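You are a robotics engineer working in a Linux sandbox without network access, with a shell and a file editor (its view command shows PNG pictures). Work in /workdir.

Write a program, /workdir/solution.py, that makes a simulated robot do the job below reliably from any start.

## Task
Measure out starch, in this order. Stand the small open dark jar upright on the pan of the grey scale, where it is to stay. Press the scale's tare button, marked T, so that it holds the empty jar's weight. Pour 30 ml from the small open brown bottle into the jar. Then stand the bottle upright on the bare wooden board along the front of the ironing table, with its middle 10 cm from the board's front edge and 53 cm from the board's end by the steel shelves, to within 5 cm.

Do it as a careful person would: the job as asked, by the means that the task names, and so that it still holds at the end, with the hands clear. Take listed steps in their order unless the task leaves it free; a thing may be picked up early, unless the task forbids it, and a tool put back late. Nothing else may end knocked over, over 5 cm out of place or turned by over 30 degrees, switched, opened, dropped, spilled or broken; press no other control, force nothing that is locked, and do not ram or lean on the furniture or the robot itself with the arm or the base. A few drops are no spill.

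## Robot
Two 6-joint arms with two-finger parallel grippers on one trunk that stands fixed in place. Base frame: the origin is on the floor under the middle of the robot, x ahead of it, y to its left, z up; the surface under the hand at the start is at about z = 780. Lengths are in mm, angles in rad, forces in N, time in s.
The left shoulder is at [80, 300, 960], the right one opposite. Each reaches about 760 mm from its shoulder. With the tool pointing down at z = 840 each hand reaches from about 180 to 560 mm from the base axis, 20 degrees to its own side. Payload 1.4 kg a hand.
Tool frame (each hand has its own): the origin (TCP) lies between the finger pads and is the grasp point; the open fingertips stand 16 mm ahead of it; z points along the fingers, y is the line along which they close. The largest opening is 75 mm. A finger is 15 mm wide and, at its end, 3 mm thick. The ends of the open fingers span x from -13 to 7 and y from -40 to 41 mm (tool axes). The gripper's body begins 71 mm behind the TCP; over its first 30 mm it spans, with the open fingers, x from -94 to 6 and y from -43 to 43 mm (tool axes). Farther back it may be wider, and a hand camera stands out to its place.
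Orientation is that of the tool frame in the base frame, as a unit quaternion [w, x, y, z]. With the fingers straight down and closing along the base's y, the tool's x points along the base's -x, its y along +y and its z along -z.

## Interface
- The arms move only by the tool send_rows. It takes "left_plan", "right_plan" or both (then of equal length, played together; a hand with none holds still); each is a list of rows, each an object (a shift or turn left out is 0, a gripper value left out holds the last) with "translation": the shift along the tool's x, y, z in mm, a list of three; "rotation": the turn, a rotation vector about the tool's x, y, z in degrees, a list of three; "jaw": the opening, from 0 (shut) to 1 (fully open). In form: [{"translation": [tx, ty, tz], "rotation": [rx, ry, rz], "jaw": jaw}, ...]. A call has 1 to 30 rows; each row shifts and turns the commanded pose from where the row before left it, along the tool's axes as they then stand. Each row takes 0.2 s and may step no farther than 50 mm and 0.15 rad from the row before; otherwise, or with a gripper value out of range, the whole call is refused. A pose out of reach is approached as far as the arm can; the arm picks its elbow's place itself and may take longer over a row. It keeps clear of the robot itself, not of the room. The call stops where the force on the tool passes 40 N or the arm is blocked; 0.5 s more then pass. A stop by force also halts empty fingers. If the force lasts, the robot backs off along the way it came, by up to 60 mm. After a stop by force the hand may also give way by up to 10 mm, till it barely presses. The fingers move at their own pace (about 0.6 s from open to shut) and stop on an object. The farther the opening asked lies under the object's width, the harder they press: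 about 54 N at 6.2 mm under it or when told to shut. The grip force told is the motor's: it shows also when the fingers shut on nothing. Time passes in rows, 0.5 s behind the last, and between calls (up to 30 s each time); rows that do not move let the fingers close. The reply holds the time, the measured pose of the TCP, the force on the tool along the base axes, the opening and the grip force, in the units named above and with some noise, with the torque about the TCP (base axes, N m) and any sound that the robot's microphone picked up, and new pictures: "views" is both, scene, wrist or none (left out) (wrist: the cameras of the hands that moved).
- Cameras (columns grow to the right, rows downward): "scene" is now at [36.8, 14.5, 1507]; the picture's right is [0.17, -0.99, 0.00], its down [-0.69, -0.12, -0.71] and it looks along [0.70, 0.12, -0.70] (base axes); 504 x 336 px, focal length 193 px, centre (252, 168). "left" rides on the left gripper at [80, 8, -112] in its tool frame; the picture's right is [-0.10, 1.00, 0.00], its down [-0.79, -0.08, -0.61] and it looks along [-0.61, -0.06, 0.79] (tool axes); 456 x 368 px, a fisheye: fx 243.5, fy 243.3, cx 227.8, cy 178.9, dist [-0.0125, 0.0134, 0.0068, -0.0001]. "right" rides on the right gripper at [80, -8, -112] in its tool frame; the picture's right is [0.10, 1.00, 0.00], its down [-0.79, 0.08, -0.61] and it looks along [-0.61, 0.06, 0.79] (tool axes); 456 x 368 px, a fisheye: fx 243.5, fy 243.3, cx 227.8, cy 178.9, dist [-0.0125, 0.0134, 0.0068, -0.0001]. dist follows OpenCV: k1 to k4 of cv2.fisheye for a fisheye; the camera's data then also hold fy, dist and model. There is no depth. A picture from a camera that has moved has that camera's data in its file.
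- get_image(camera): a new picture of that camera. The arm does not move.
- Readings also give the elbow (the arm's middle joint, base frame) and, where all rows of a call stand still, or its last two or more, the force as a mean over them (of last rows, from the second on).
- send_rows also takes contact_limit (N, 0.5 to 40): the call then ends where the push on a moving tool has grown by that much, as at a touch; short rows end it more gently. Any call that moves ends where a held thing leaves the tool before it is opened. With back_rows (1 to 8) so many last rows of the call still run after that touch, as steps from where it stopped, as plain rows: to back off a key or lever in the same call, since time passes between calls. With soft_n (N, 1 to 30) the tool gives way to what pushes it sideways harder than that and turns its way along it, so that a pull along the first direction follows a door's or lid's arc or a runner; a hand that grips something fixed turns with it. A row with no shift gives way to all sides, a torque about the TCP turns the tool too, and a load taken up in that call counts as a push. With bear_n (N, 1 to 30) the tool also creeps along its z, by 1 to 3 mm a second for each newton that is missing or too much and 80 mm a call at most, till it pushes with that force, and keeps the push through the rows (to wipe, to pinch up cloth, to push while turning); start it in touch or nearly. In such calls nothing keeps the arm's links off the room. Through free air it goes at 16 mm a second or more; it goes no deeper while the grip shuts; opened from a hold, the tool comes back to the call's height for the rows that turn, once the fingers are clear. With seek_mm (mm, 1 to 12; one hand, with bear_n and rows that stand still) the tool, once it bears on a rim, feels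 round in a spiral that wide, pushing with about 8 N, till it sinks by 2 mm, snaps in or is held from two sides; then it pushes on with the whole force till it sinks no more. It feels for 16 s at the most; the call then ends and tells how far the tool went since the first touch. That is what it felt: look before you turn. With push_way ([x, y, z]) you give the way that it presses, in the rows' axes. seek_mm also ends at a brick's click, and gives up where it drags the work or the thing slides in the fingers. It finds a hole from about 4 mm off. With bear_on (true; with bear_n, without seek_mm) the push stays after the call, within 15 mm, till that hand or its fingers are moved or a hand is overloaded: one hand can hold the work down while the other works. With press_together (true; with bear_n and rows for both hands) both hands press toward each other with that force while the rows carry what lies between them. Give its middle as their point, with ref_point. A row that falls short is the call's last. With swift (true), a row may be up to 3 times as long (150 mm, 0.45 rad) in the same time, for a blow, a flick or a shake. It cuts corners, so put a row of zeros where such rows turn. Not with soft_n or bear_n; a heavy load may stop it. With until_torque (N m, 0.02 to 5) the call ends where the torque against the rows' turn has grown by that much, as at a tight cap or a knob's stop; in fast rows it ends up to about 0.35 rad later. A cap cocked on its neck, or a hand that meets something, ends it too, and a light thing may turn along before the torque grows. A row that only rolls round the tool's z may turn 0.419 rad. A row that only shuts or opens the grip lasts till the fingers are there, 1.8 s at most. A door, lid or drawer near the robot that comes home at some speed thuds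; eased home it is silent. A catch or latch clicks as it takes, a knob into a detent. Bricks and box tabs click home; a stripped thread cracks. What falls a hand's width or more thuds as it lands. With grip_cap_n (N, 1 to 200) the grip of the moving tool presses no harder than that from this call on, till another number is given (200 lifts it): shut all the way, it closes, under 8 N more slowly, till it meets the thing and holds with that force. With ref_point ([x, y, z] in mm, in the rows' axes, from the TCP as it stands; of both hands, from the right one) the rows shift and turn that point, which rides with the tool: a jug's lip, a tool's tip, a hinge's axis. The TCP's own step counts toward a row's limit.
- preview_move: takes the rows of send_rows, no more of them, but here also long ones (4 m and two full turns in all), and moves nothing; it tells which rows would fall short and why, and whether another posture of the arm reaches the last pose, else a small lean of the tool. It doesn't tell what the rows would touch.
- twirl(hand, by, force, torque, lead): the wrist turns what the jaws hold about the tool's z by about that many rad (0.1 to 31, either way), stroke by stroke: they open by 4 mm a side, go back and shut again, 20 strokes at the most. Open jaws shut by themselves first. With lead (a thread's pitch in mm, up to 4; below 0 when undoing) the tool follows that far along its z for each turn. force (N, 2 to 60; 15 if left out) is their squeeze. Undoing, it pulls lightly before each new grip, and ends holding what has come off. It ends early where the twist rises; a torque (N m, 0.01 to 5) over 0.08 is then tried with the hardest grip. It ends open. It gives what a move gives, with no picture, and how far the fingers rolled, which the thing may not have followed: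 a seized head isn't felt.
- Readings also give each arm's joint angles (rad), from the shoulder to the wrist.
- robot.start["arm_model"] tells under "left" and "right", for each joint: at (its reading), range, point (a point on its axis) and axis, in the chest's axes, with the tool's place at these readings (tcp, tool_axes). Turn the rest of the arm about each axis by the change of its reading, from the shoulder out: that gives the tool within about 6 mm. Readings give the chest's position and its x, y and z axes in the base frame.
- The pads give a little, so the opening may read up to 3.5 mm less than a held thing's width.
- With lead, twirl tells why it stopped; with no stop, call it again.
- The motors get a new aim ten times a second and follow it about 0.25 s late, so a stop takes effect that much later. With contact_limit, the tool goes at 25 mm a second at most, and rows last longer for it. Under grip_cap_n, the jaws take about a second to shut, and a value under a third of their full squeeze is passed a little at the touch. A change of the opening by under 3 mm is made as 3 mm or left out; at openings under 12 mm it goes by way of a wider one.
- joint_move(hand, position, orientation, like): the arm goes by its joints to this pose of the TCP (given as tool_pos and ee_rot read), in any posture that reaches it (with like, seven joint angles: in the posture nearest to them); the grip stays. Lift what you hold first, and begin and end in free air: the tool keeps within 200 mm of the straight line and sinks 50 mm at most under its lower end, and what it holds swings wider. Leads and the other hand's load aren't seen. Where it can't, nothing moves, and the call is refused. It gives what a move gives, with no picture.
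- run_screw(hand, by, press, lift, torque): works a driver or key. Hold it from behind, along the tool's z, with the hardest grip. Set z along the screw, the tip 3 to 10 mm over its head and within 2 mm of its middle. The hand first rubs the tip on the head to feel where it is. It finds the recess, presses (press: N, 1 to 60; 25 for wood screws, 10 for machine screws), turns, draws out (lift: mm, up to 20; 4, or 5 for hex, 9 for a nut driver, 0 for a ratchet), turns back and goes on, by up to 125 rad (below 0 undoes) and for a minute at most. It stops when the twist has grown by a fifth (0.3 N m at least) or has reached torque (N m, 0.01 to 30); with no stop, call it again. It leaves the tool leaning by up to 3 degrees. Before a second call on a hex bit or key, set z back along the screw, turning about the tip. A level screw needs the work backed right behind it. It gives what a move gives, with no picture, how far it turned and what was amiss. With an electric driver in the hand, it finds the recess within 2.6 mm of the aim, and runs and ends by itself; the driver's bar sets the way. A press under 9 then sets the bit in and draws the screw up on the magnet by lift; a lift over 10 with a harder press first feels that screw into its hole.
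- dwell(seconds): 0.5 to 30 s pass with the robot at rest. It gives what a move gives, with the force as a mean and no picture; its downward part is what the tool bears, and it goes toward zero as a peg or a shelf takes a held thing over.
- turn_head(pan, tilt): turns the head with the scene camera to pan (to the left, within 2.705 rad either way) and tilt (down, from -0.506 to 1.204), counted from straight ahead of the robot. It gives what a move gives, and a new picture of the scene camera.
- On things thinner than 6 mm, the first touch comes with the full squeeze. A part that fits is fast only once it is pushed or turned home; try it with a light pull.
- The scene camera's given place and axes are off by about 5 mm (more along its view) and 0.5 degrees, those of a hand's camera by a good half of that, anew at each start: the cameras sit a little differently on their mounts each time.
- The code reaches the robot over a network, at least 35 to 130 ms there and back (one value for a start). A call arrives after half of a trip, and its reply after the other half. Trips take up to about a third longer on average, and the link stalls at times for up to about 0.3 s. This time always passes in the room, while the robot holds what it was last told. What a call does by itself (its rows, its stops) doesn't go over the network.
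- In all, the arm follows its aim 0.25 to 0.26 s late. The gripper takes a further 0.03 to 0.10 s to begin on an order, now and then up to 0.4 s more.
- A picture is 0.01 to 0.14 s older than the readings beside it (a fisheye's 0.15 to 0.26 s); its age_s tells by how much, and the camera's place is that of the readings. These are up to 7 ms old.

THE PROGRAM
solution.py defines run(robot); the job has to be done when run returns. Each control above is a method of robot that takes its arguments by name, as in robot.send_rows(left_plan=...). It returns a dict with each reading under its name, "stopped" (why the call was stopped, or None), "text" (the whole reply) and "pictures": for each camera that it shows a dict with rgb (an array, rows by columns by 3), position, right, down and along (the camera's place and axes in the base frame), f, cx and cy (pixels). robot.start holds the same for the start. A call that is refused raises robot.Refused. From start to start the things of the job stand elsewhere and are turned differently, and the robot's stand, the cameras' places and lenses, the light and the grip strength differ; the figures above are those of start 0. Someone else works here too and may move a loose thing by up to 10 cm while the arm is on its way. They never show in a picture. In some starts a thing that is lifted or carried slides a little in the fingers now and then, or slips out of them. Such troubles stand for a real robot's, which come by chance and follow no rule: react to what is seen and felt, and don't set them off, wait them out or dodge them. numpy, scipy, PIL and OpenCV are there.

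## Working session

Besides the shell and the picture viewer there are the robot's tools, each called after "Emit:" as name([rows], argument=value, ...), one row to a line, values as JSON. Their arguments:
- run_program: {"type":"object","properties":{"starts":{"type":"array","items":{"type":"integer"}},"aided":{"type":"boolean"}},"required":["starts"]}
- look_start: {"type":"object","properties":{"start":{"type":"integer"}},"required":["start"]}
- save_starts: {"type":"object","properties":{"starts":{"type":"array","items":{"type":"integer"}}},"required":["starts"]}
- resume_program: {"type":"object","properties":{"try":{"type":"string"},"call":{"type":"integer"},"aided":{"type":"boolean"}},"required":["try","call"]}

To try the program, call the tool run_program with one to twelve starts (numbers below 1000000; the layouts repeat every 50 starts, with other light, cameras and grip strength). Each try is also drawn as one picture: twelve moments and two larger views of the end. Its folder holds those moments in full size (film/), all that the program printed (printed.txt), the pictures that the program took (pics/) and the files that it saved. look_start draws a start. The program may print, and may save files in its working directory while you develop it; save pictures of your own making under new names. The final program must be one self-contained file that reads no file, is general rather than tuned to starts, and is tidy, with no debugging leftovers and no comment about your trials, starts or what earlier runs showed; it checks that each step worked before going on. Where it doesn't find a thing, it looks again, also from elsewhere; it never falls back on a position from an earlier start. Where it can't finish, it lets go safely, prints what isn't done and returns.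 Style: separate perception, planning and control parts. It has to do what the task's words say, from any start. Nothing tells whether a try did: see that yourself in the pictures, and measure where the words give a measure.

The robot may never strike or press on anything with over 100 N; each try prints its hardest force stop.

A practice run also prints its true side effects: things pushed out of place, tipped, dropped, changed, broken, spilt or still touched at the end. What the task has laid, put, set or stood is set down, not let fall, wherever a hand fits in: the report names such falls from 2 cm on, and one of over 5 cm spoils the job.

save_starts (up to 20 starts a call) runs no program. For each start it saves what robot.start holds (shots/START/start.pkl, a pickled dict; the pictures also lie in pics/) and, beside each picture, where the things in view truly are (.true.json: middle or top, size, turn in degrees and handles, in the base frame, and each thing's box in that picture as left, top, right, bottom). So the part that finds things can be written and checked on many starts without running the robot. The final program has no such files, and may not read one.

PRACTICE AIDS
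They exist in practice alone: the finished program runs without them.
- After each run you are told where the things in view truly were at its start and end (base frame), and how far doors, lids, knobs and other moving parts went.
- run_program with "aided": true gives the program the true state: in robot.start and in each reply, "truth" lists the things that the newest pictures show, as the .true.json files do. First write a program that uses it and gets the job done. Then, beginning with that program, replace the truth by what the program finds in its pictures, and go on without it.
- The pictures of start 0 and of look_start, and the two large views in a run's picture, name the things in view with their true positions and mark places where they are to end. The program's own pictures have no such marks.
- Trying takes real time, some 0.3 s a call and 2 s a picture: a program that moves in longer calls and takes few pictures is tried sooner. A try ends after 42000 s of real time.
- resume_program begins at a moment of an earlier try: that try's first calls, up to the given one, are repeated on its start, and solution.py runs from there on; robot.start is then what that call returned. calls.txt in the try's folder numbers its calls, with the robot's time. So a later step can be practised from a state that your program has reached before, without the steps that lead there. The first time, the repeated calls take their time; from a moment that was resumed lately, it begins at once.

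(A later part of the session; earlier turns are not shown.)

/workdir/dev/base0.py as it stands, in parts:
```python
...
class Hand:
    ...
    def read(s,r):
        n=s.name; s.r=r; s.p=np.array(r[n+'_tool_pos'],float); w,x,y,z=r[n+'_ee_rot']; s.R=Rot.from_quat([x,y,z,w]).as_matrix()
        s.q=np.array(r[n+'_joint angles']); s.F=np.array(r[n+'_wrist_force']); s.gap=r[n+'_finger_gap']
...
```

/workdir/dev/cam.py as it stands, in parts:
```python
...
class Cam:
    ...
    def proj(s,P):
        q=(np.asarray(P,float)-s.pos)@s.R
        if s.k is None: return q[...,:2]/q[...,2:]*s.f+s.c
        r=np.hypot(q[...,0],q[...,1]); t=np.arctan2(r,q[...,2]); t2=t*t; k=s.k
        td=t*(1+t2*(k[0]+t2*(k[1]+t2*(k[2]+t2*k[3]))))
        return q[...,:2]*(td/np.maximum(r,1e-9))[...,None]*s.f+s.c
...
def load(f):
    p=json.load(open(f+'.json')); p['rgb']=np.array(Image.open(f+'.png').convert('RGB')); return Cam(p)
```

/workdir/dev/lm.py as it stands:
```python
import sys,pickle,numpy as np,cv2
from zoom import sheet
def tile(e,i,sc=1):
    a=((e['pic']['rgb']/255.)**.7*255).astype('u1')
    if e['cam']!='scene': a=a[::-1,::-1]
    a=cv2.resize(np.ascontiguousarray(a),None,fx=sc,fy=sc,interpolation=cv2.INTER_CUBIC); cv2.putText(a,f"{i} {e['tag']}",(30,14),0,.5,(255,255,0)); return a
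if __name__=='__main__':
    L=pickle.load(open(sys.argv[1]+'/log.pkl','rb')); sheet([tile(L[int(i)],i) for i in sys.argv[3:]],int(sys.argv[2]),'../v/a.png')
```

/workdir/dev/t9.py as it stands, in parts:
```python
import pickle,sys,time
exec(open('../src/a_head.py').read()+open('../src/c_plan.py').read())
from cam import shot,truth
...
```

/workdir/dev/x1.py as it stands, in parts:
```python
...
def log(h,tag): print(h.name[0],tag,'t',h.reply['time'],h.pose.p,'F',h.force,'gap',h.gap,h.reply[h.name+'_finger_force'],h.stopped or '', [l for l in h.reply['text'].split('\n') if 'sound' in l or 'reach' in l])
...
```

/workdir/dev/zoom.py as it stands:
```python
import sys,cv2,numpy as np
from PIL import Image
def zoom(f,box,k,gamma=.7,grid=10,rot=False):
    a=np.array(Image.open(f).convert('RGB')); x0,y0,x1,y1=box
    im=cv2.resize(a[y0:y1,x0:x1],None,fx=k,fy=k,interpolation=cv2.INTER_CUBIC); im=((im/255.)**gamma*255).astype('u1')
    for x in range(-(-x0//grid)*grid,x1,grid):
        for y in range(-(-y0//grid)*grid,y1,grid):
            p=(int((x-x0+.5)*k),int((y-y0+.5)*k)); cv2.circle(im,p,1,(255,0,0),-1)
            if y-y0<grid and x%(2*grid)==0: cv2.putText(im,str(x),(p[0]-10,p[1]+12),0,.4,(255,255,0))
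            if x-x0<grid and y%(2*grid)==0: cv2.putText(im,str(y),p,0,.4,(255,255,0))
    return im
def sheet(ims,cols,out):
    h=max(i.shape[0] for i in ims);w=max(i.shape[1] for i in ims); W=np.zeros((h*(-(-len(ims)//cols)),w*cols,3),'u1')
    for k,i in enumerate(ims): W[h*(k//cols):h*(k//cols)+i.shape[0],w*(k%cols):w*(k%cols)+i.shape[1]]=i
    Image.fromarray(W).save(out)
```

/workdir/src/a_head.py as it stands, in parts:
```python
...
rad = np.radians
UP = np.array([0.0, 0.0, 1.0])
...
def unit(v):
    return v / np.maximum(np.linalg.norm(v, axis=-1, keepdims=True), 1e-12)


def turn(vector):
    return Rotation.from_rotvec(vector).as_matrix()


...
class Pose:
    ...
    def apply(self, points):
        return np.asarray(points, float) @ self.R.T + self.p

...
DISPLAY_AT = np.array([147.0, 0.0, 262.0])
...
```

Emit:
run_program(starts=[0,9,13,17], aided=true)

```text
start 0: the program ran to its end; ended at 312 s after 252 calls; force stops 0; side effects: something was spilt; picture: runs/005_start0/film.png
truly, at the start (base frame, mm): small dark jar middle [467.0, 100.0, 814.0], turned 7.0 degrees; laundry scale pan top [641.0, -206.0, 893.0], turned -95.0 degrees; laundry scale tare button middle [475.0, -252.0, 845.0], slid to -0.0 (shut 0.0, open 2.0); brown starch bottle middle [497.0, 263.0, 829.0], turned -176.0 degrees; bare front board top [410.0, -30.0, 780.0], turned -90.0 degrees; iron rest middle [610.0, 414.0, 793.0], turned -90.0 degrees; laundry scale middle [617.0, -203.0, 997.0], turned -95.0 degrees; small jar's cap middle [640.0, 224.0, 787.0], turned -90.0 degrees; starch bottle's cap middle [660.0, 124.0, 787.0], turned -90.0 degrees
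truly, at the end (base frame, mm): small dark jar middle [582.0, -245.0, 924.0], turned -31.0 degrees; laundry scale pan top [641.0, -205.0, 893.0], turned -95.0 degrees; laundry scale tare button middle [475.0, -252.0, 845.0], slid to -0.0 (shut 0.0, open 2.0); brown starch bottle middle [398.0, 70.0, 829.0], turned 155.0 degrees; bare front board top [410.0, -30.0, 780.0], turned -90.0 degrees; iron rest middle [610.0, 414.0, 793.0], turned -90.0 degrees; laundry scale middle [617.0, -203.0, 997.0], turned -95.0 degrees
truly, parts that move: laundry scale tare button slides from 0 (shut) to 2 (open) mm: -0 at the start, -0 to 2 on the way, -0 at the end
 scene {'jar': ([582.0, -245.0, 924.0], 3), 'bot': ([592.0, -188.0, 989.0], 86)}
snap 77 pour86b scene {'jar': ([582.0, -245.0, 924.0], 3), 'bot': ([592.0, -189.0, 989.0], 86)}
r tilt 87 86.90 t 254.6 [ 596.3 -178.4  990.8] F [5.8 0.1 0.3] gap 44.5 53.0  []
snap 78 pour87a scene {'jar': ([582.0, -245.0, 924.0], 3), 'bot': ([593.0, -188.0, 990.0], 87)}
snap 79 pour87b scene {'jar': ([582.0, -245.0, 924.0], 3), 'bot': ([592.0, -189.0, 990.0], 87)}
r tilt 88 87.77 t 258.9 [ 596.6 -177.8  992.1] F [ 3.1  1.2 -1.3] gap 44.5 53.1  []
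snap 80 pour88a scene {'jar': ([582.0, -245.0, 924.0], 3), 'bot': ([593.0, -188.0, 991.0], 88)}
snap 81 pour88b scene {'jar': ([582.0, -245.0, 924.0], 3), 'bot': ([593.0, -188.0, 991.0], 88)}
snap 82 pour88 right {'jar': ([582.0, -245.0, 924.0], 3), 'bot': ([593.0, -188.0, 991.0], 88)}
r tilt 89 88.76 t 263.5 [ 596.6 -178.7  993.7] F [ 2.3  0.3 -0.5] gap 44.5 53.2  []
snap 83 pour89a scene {'jar': ([582.0, -245.0, 924.0], 3), 'bot': ([593.0, -189.0, 993.0], 89)}
snap 84 pour89b scene {'jar': ([582.0, -245.0, 924.0], 3), 'bot': ([593.0, -189.0, 993.0], 89)}
r tilt 90 89.93 t 267.8 [ 596.5 -178.4  994.5] F [7.3 0.1 1.5] gap 44.5 53.0  []
snap 85 pour90a scene {'jar': ([582.0, -245.0, 924.0], 3), 'bot': ([593.0, -188.0, 993.0], 90)}
snap 86 pour90b scene {'jar': ([582.0, -245.0, 924.0], 3), 'bot': ([593.0, -188.0, 993.0], 90)}
snap 87 poured scene {'jar': ([582.0, -245.0, 924.0], 3), 'bot': ([592.0, -194.0, 976.0], 57)}
r over t 283.1 [394.8  68.2 859.3] F [-1.3 -3.5  1. ] gap 44.5 53.2  []
snap 88 over bottle right {'jar': ([582.0, -245.0, 924.0], 3), 'bot': ([396.0, 67.0, 867.0], 0)}
r down t 285.1 [395.5  70.8 840.1] F [ 0.7 -0.1  2. ] gap 44.5 52.8  []
r   step t 286.6 [396.4  70.5 835.5] F [0.  0.1 1. ] gap 44.5 52.8  []
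r   step t 288.2 [396.4  70.8 832.1] F [0.8 0.6 2.5] gap 44.5 52.9  []
r   step t 289.8 [396.5  70.5 827.9] F [-0.2  0.4  1. ] gap 44.5 53.1  []
r   step t 291.4 [396.1  70.5 824.4] F [-0.4  0.3  1.2] gap 44.5 52.7  []
r   step t 293.0 [396.5  70.5 821.5] F [0.7 0.  1.5] gap 44.5 52.6  []
r   step t 294.7 [396.9  70.5 821.2] F [-0.6 -2.2  3.8] gap 44.5 52.7  []
r open t 296.7 [396.9  70.6 821.5] F [ 0.3 -0.7  0.2] gap 74.6 0.3  []
snap 89 left bottle right {'jar': ([582.0, -245.0, 924.0], 3), 'bot': ([398.0, 70.0, 829.0], 0)}
snap 90 after bottle right {'jar': ([582.0, -245.0, 924.0], 3), 'bot': ([398.0, 70.0, 829.0], 0)}
snap 91 end scene {'jar': ([582.0, -245.0, 924.0], 3), 'bot': ([398.0, 70.0, 829.0], 0)}
END

start 9: the program ran to its end; ended at 308 s after 254 calls; force stops 0; side effects: spilled 3 ml or g; something was spilt; picture: runs/005_start9/film.png
truly, at the start (base frame, mm): small dark jar middle [537.0, 70.0, 814.0], turned -9.0 degrees; laundry scale pan top [723.0, -149.0, 896.0], turned -91.0 degrees; laundry scale tare button middle [561.0, -207.0, 845.0], slid to -0.0 (shut 0.0, open 2.0); brown starch bottle middle [478.0, 363.0, 829.0], turned -147.0 degrees; bare front board top [460.0, 20.0, 780.0], turned -90.0 degrees; small jar's cap middle [690.0, 351.0, 787.0], turned -90.0 degrees; starch bottle's cap middle [710.0, 251.0, 787.0], turned -90.0 degrees; laundry scale middle [696.0, -149.0, 1000.0], turned -91.0 degrees; iron rest middle [660.0, 541.0, 793.0], turned -90.0 degrees
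truly, at the end (base frame, mm): small dark jar middle [666.0, -189.0, 926.0], turned 4.0 degrees; laundry scale pan top [723.0, -149.0, 896.0], turned -91.0 degrees; laundry scale tare button middle [561.0, -207.0, 845.0], slid to -0.0 (shut 0.0, open 2.0); brown starch bottle middle [448.0, 124.0, 829.0], turned 173.0 degrees; bare front board top [460.0, 20.0, 780.0], turned -90.0 degrees
truly, parts that move: laundry scale tare button slides from 0 (shut) to 2 (open) mm: -0 at the start, -0 to 2 on the way, -0 at the end
: ([666.0, -189.0, 926.0], 4), 'bot': ([685.0, -138.0, 989.0], 85)}
snap 77 pour86b scene {'jar': ([666.0, -189.0, 926.0], 4), 'bot': ([685.0, -138.0, 989.0], 85)}
r tilt 87 87.27 t 249.5 [ 688.9 -130.2  991.2] F [ 5.9  1.  -1.4] gap 45.6 53.0  []
snap 78 pour87a scene {'jar': ([666.0, -189.0, 926.0], 4), 'bot': ([685.0, -138.0, 989.0], 86)}
snap 79 pour87b scene {'jar': ([666.0, -189.0, 926.0], 4), 'bot': ([685.0, -138.0, 989.0], 86)}
r tilt 88 88.32 t 253.8 [ 687.9 -131.4  993.3] F [ 5.1  2.  -1. ] gap 45.6 52.5  []
snap 80 pour88a scene {'jar': ([666.0, -189.0, 926.0], 4), 'bot': ([685.0, -139.0, 991.0], 88)}
snap 81 pour88b scene {'jar': ([666.0, -189.0, 926.0], 4), 'bot': ([685.0, -139.0, 991.0], 88)}
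snap 82 pour88 right {'jar': ([666.0, -189.0, 926.0], 4), 'bot': ([685.0, -139.0, 991.0], 88)}
r tilt 89 89.21 t 258.1 [ 688.5 -131.   995.2] F [ 6.2  2.  -0.7] gap 45.6 52.4  []
snap 83 pour89a scene {'jar': ([666.0, -189.0, 926.0], 4), 'bot': ([685.0, -138.0, 993.0], 88)}
snap 84 pour89b scene {'jar': ([666.0, -189.0, 926.0], 4), 'bot': ([685.0, -138.0, 993.0], 88)}
r tilt 90 90.35 t 262.3 [ 688.2 -131.7  995.5] F [ 3.8  1.1 -1.4] gap 45.6 52.9  []
snap 85 pour90a scene {'jar': ([666.0, -189.0, 926.0], 4), 'bot': ([685.0, -139.0, 993.0], 90)}
snap 86 pour90b scene {'jar': ([666.0, -189.0, 926.0], 4), 'bot': ([685.0, -139.0, 993.0], 90)}
snap 87 poured scene {'jar': ([666.0, -189.0, 926.0], 4), 'bot': ([684.0, -144.0, 983.0], 56)}
r over t 278.9 [445.1 120.8 857.8] F [-4.6 -8.8 -1.1] gap 45.6 52.3  []
snap 88 over bottle right {'jar': ([666.0, -189.0, 926.0], 4), 'bot': ([444.0, 124.0, 863.0], 1)}
r down t 280.8 [445.2 121.7 841.1] F [0.7 2.9 0.3] gap 45.6 52.8  []
r   step t 282.4 [445.6 120.9 836. ] F [0.4 3.3 0.1] gap 45.6 51.9  []
r   step t 284.0 [445.7 121.  835.1] F [-1.6 -1.1  0.7] gap 45.6 52.5  []
r   step t 285.6 [446.6 121.6 831.9] F [-0.3  0.4  0.9] gap 45.6 52.1  []
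r   step t 287.2 [446.2 120.9 827.4] F [-0.9 -1.1 -0.3] gap 45.6 52.2  []
r   step t 288.8 [446.2 120.9 824.5] F [-1.  -0.2  0.9] gap 45.6 52.5  []
r   step t 290.4 [447.4 122.  823.9] F [-0.7 -0.1  1.7] gap 45.6 52.9  []
r open t 292.0 [447.4 121.9 823. ] F [ 0.1 -0.5  0.9] gap 75.0 0.0  []
snap 89 left bottle right {'jar': ([666.0, -189.0, 926.0], 4), 'bot': ([448.0, 124.0, 829.0], 0)}
snap 90 after bottle right {'jar': ([666.0, -189.0, 926.0], 4), 'bot': ([448.0, 124.0, 829.0], 0)}
snap 91 end scene {'jar': ([666.0, -189.0, 926.0], 4), 'bot': ([448.0, 124.0, 829.0], 0)}
END

start 13: the program ran to its end; ended at 334 s after 261 calls; force stops 0; side effects: something was spilt; picture: runs/005_start13/film.png
truly, at the start (base frame, mm): small dark jar middle [568.0, 149.0, 814.0], turned -174.0 degrees; laundry scale pan top [691.0, -156.0, 893.0], turned -95.0 degrees; laundry scale tare button middle [525.0, -202.0, 845.0], slid to -0.0 (shut 0.0, open 2.0); brown starch bottle middle [440.0, 256.0, 829.0], turned 150.0 degrees; bare front board top [460.0, 20.0, 780.0], turned -90.0 degrees; iron rest middle [660.0, 412.0, 793.0], turned -90.0 degrees; small jar's cap middle [690.0, 222.0, 787.0], turned -90.0 degrees; laundry scale middle [667.0, -153.0, 997.0], turned -95.0 degrees; starch bottle's cap middle [710.0, 122.0, 787.0], turned -90.0 degrees
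truly, at the end (base frame, mm): small dark jar middle [636.0, -192.0, 924.0], turned 156.0 degrees; laundry scale pan top [691.0, -155.0, 893.0], turned -95.0 degrees; laundry scale tare button middle [525.0, -202.0, 845.0], slid to -0.0 (shut 0.0, open 2.0); brown starch bottle middle [450.0, 121.0, 829.0], turned 126.0 degrees; bare front board top [460.0, 20.0, 780.0], turned -90.0 degrees; iron rest middle [660.0, 412.0, 793.0], turned -90.0 degrees
truly, parts that move: laundry scale tare button slides from 0 (shut) to 2 (open) mm: -0 at the start, -0 to 2 on the way, -0 at the end
 scene {'jar': ([636.0, -192.0, 924.0], 3), 'bot': ([657.0, -138.0, 986.0], 84)}
r tilt 87 87.38 t 271.2 [ 661.7 -130.   994. ] F [9.6 3.4 0.2] gap 45.8 51.0  []
snap 78 pour87a scene {'jar': ([636.0, -192.0, 924.0], 3), 'bot': ([658.0, -139.0, 987.0], 85)}
snap 79 pour87b scene {'jar': ([636.0, -192.0, 924.0], 3), 'bot': ([658.0, -139.0, 987.0], 85)}
r tilt 88 88.25 t 275.7 [ 661.2 -129.9  992.7] F [ 0.7  0.4 -1.4] gap 45.8 50.7  []
snap 80 pour88a scene {'jar': ([636.0, -192.0, 924.0], 3), 'bot': ([657.0, -138.0, 987.0], 86)}
snap 81 pour88b scene {'jar': ([636.0, -192.0, 924.0], 3), 'bot': ([657.0, -139.0, 987.0], 86)}
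snap 82 pour88 right {'jar': ([636.0, -192.0, 924.0], 3), 'bot': ([657.0, -139.0, 987.0], 86)}
r tilt 89 89.31 t 280.3 [ 660.9 -130.6  996. ] F [10.4  3.1 -0.9] gap 45.8 50.4  []
snap 83 pour89a scene {'jar': ([636.0, -192.0, 924.0], 3), 'bot': ([657.0, -139.0, 989.0], 87)}
snap 84 pour89b scene {'jar': ([636.0, -192.0, 924.0], 3), 'bot': ([657.0, -139.0, 989.0], 87)}
r tilt 90 89.95 t 284.7 [ 661.1 -130.   996.3] F [ 5.4  1.8 -1.2] gap 45.5 50.7  []
snap 85 pour90a scene {'jar': ([636.0, -192.0, 924.0], 3), 'bot': ([657.0, -139.0, 990.0], 88)}
snap 86 pour90b scene {'jar': ([636.0, -192.0, 924.0], 3), 'bot': ([657.0, -139.0, 990.0], 88)}
snap 87 poured scene {'jar': ([636.0, -192.0, 924.0], 3), 'bot': ([655.0, -144.0, 980.0], 55)}
r over t 301.5 [445.5 119.5 858.8] F [ -6.2 -12.9  -0.3] gap 45.5 50.9  []
snap 88 over bottle right {'jar': ([636.0, -192.0, 924.0], 3), 'bot': ([445.0, 121.0, 870.0], 3)}
r down t 303.6 [446.6 119.9 837.9] F [ -5.8 -14.    0.2] gap 45.5 50.5  []
r   step t 305.2 [447.  120.9 837.6] F [ 2.6  5.  -0.3] gap 45.5 51.1  []
r   step t 306.8 [446.7 120.1 832.9] F [-2.4 -4.2  0.2] gap 45.5 51.2  []
r   step t 308.5 [446.5 120.  829.7] F [-1.9 -4.1  0.4] gap 45.5 50.8  []
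r   step t 310.1 [446.7 119.7 823.9] F [-1.5 -3.8  0. ] gap 45.5 50.7  []
r   step t 311.8 [447.  120.6 821.4] F [-1.3 -4.7  1.3] gap 45.5 50.1  []
r   step t 313.4 [446.6 120.5 818.8] F [-2.7 -5.   1.6] gap 45.5 50.6  []
r   step t 315.1 [448.1 122.2 818.7] F [-2.2 -5.3  1.9] gap 45.5 50.3  []
r open t 316.7 [448.3 122.  817.1] F [-0.2 -1.2  2. ] gap 74.5 0.0  []
snap 89 left bottle right {'jar': ([636.0, -192.0, 924.0], 3), 'bot': ([450.0, 121.0, 829.0], 0)}
snap 90 after bottle right {'jar': ([636.0, -192.0, 924.0], 3), 'bot': ([450.0, 121.0, 829.0], 0)}
snap 91 end scene {'jar': ([636.0, -192.0, 924.0], 3), 'bot': ([450.0, 121.0, 829.0], 0)}
END

start 17: the program ran to its end; ended at 318 s after 264 calls; force stops 0; side effects: spilled 3 ml or g; something was spilt; picture: runs/005_start17/film.png
truly, at the start (base frame, mm): small dark jar middle [421.0, 109.0, 814.0], turned -175.0 degrees; laundry scale pan top [593.0, -159.0, 894.0], turned -97.0 degrees; laundry scale tare button middle [426.0, -200.0, 845.0], slid to -0.0 (shut 0.0, open 2.0); brown starch bottle middle [475.0, 366.0, 829.0], turned -135.0 degrees; bare front board top [410.0, 20.0, 780.0], turned -90.0 degrees; laundry scale middle [567.0, -156.0, 998.0], turned -97.0 degrees; small jar's cap middle [640.0, 337.0, 787.0], turned -90.0 degrees; starch bottle's cap middle [660.0, 237.0, 787.0], turned -90.0 degrees; iron rest middle [610.0, 527.0, 793.0], turned -90.0 degrees; green scarf middle [798.0, -140.0, 839.0], its own corners [[731.0, 39.0, 821.0], [692.0, -323.0, 812.0], [709.0, -311.0, 820.0], [738.0, 37.0, 826.0]], 19% lying open; maroon wrap middle [805.0, -143.0, 857.0], its own corners [[734.0, 40.0, 833.0], [717.0, -318.0, 835.0], [712.0, -316.0, 836.0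], [741.0, 37.0, 844.0]], 21% lying open
truly, at the end (base frame, mm): small dark jar middle [533.0, -192.0, 925.0], turned 159.0 degrees; laundry scale pan top [593.0, -159.0, 894.0], turned -97.0 degrees; laundry scale tare button middle [426.0, -200.0, 845.0], slid to -0.0 (shut 0.0, open 2.0); brown starch bottle middle [399.0, 123.0, 829.0], turned -172.0 degrees; bare front board top [410.0, 20.0, 780.0], turned -90.0 degrees; iron rest middle [610.0, 527.0, 793.0], turned -90.0 degrees; small jar's cap middle [640.0, 337.0, 787.0], turned -90.0 degrees; laundry scale middle [567.0, -156.0, 998.0], turned -97.0 degrees
truly, parts that move: laundry scale tare button slides from 0 (shut) to 2 (open) mm: -0 at the start, -0 to 2 on the way, -0 at the end
scene {'jar': ([533.0, -192.0, 925.0], 3), 'bot': ([537.0, -139.0, 990.0], 85)}
snap 77 pour86b scene {'jar': ([533.0, -192.0, 925.0], 3), 'bot': ([537.0, -140.0, 990.0], 85)}
r tilt 87 86.70 t 259.9 [ 539.2 -128.9  987.2] F [6.7 0.4 0.8] gap 45.2 49.7  []
snap 78 pour87a scene {'jar': ([533.0, -192.0, 925.0], 3), 'bot': ([538.0, -140.0, 990.0], 86)}
snap 79 pour87b scene {'jar': ([533.0, -192.0, 925.0], 3), 'bot': ([537.0, -140.0, 990.0], 86)}
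r tilt 88 87.82 t 264.1 [ 539.  -128.9  990. ] F [5.5 1.6 0. ] gap 45.2 49.0  []
snap 80 pour88a scene {'jar': ([533.0, -192.0, 925.0], 3), 'bot': ([537.0, -140.0, 993.0], 87)}
snap 81 pour88b scene {'jar': ([533.0, -192.0, 925.0], 3), 'bot': ([537.0, -140.0, 993.0], 87)}
snap 82 pour88 right {'jar': ([533.0, -192.0, 925.0], 3), 'bot': ([537.0, -140.0, 993.0], 87)}
r tilt 89 88.68 t 268.4 [ 539.2 -128.2  989.7] F [6.2 1.8 0.7] gap 45.2 48.6  []
snap 83 pour89a scene {'jar': ([533.0, -192.0, 925.0], 3), 'bot': ([537.0, -139.0, 993.0], 88)}
snap 84 pour89b scene {'jar': ([533.0, -192.0, 925.0], 3), 'bot': ([537.0, -139.0, 993.0], 88)}
r tilt 90 90.02 t 272.6 [ 538.6 -129.5  991.7] F [7.2 0.5 1.6] gap 45.2 49.0  []
snap 85 pour90a scene {'jar': ([533.0, -192.0, 925.0], 3), 'bot': ([537.0, -140.0, 994.0], 89)}
snap 86 pour90b scene {'jar': ([533.0, -192.0, 925.0], 3), 'bot': ([537.0, -140.0, 994.0], 89)}
snap 87 poured scene {'jar': ([533.0, -192.0, 925.0], 3), 'bot': ([538.0, -144.0, 974.0], 56)}
r over t 288.5 [395.3 119.2 856.5] F [-2.3 -8.   1. ] gap 45.2 48.4  []
snap 88 over bottle right {'jar': ([533.0, -192.0, 925.0], 3), 'bot': ([397.0, 121.0, 864.0], 0)}
r down t 290.4 [395.  119.2 839.4] F [0.6 1.1 1.7] gap 45.2 48.7  []
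r   step t 291.9 [395.  119.6 834.6] F [-0.7 -1.9  0.3] gap 45.2 48.4  []
r   step t 293.5 [395.2 120.2 832. ] F [1.4 0.9 0.3] gap 45.2 49.0  []
r   step t 295.1 [395.1 119.6 827.8] F [-1.  -2.2  0.6] gap 45.2 48.6  []
r   step t 296.8 [395.5 120.1 824.4] F [-0.5 -1.3  1.6] gap 45.2 48.3  []
r   step t 298.4 [395.5 120.6 821.5] F [-0.9 -2.4  2.3] gap 45.2 48.8  []
r   step t 300.0 [396.3 121.  821.5] F [-1.  -1.   2.7] gap 45.2 49.0  []
r open t 301.6 [396.5 121.1 821.7] F [ 0.1 -1.2  2. ] gap 75.1 0.0  []
snap 89 left bottle right {'jar': ([533.0, -192.0, 925.0], 3), 'bot': ([399.0, 123.0, 829.0], 0)}
snap 90 after bottle right {'jar': ([533.0, -192.0, 925.0], 3), 'bot': ([399.0, 123.0, 829.0], 0)}
snap 91 end scene {'jar': ([533.0, -192.0, 925.0], 3), 'bot': ([399.0, 123.0, 829.0], 0)}
END
```

```bash
cd /workdir/dev; cat > disp.py <<'E'
import sys,pickle
exec(open('../src/a_head.py').read())
from cam import Cam
from zoom import sheet
def scale_of(T):
    p=T['laundry scale pan']; return Pose(np.array(p['top']),turn(UP*rad(p['yaw']+90))@turn([0,-rad(T['laundry scale']['tilt']),0]))
def rect(pic,S,step=1.0):
    c=Cam(pic); v,u=np.meshgrid(np.arange(45,-45,-step),np.arange(75,-75,-step),indexing='ij')
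    P=S.apply(DISPLAY_AT+u[...,None]*np.array([0,1,0])+v[...,None]*unit(np.array([11,0,98.])))
    uv=c.proj(P).astype('f4'); return cv2.remap(c.rgb,uv[...,0],uv[...,1],cv2.INTER_CUBIC)
if __name__=='__main__':
    ims=[]
    for r in sys.argv[1:]:
        L=pickle.load(open(r+'/log.pkl','rb')); S=scale_of(L[0]['truth']); row=[]
        for e in L:
            if e['cam']=='scene' and (e['tag'].startswith('pour') and e['tag']!='pour55'):
                im=rect(e['pic'],S,1.25); cv2.putText(im,e['tag'][4:]+' %s'%e['truth'].get('brown starch bottle',{}).get('tilt'),(2,10),0,.38,(255,255,0)); row.append(im)
        ims+=row+[row[0]*0]*(-len(row)%13)
    sheet(ims,13,'../v/a.png')
E
python3 disp.py ../runs/005_start0 ../runs/005_start9 ../runs/005_start13 ../runs/005_start17; cp ../v/a.png ../v/b.png; python3 - <<'E'
import pickle
from lm import *
ims=[]
for s in (0,9,17):
    L=pickle.load(open(f'../runs/005_start{s}/log.pkl','rb'))
    ims+=[tile(e,i) for i,e in enumerate(L) if e['cam']=='right' and e['tag'] in('pour55','pour76','pour80','pour88')]
sheet(ims,4,'../v/a.png')
E
```

```text
Traceback (most recent call last):
  File "/workdir/dev/disp.py", line 14, in <module>
    L=pickle.load(open(r+'/log.pkl','rb')); S=scale_of(L[0]['truth']); row=[]
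                                              ~~~~~~~~^^^^^^^^^^^^^^^
  File "/workdir/dev/disp.py", line 6, in scale_of
    p=T['laundry scale pan']; return Pose(np.array(p['top']),turn(UP*rad(p['yaw']+90))@turn([0,-rad(T['laundry scale']['tilt']),0]))
                                                                                                    ~^^^^^^^^^^^^^^^^^
KeyError: 'laundry scale'
```

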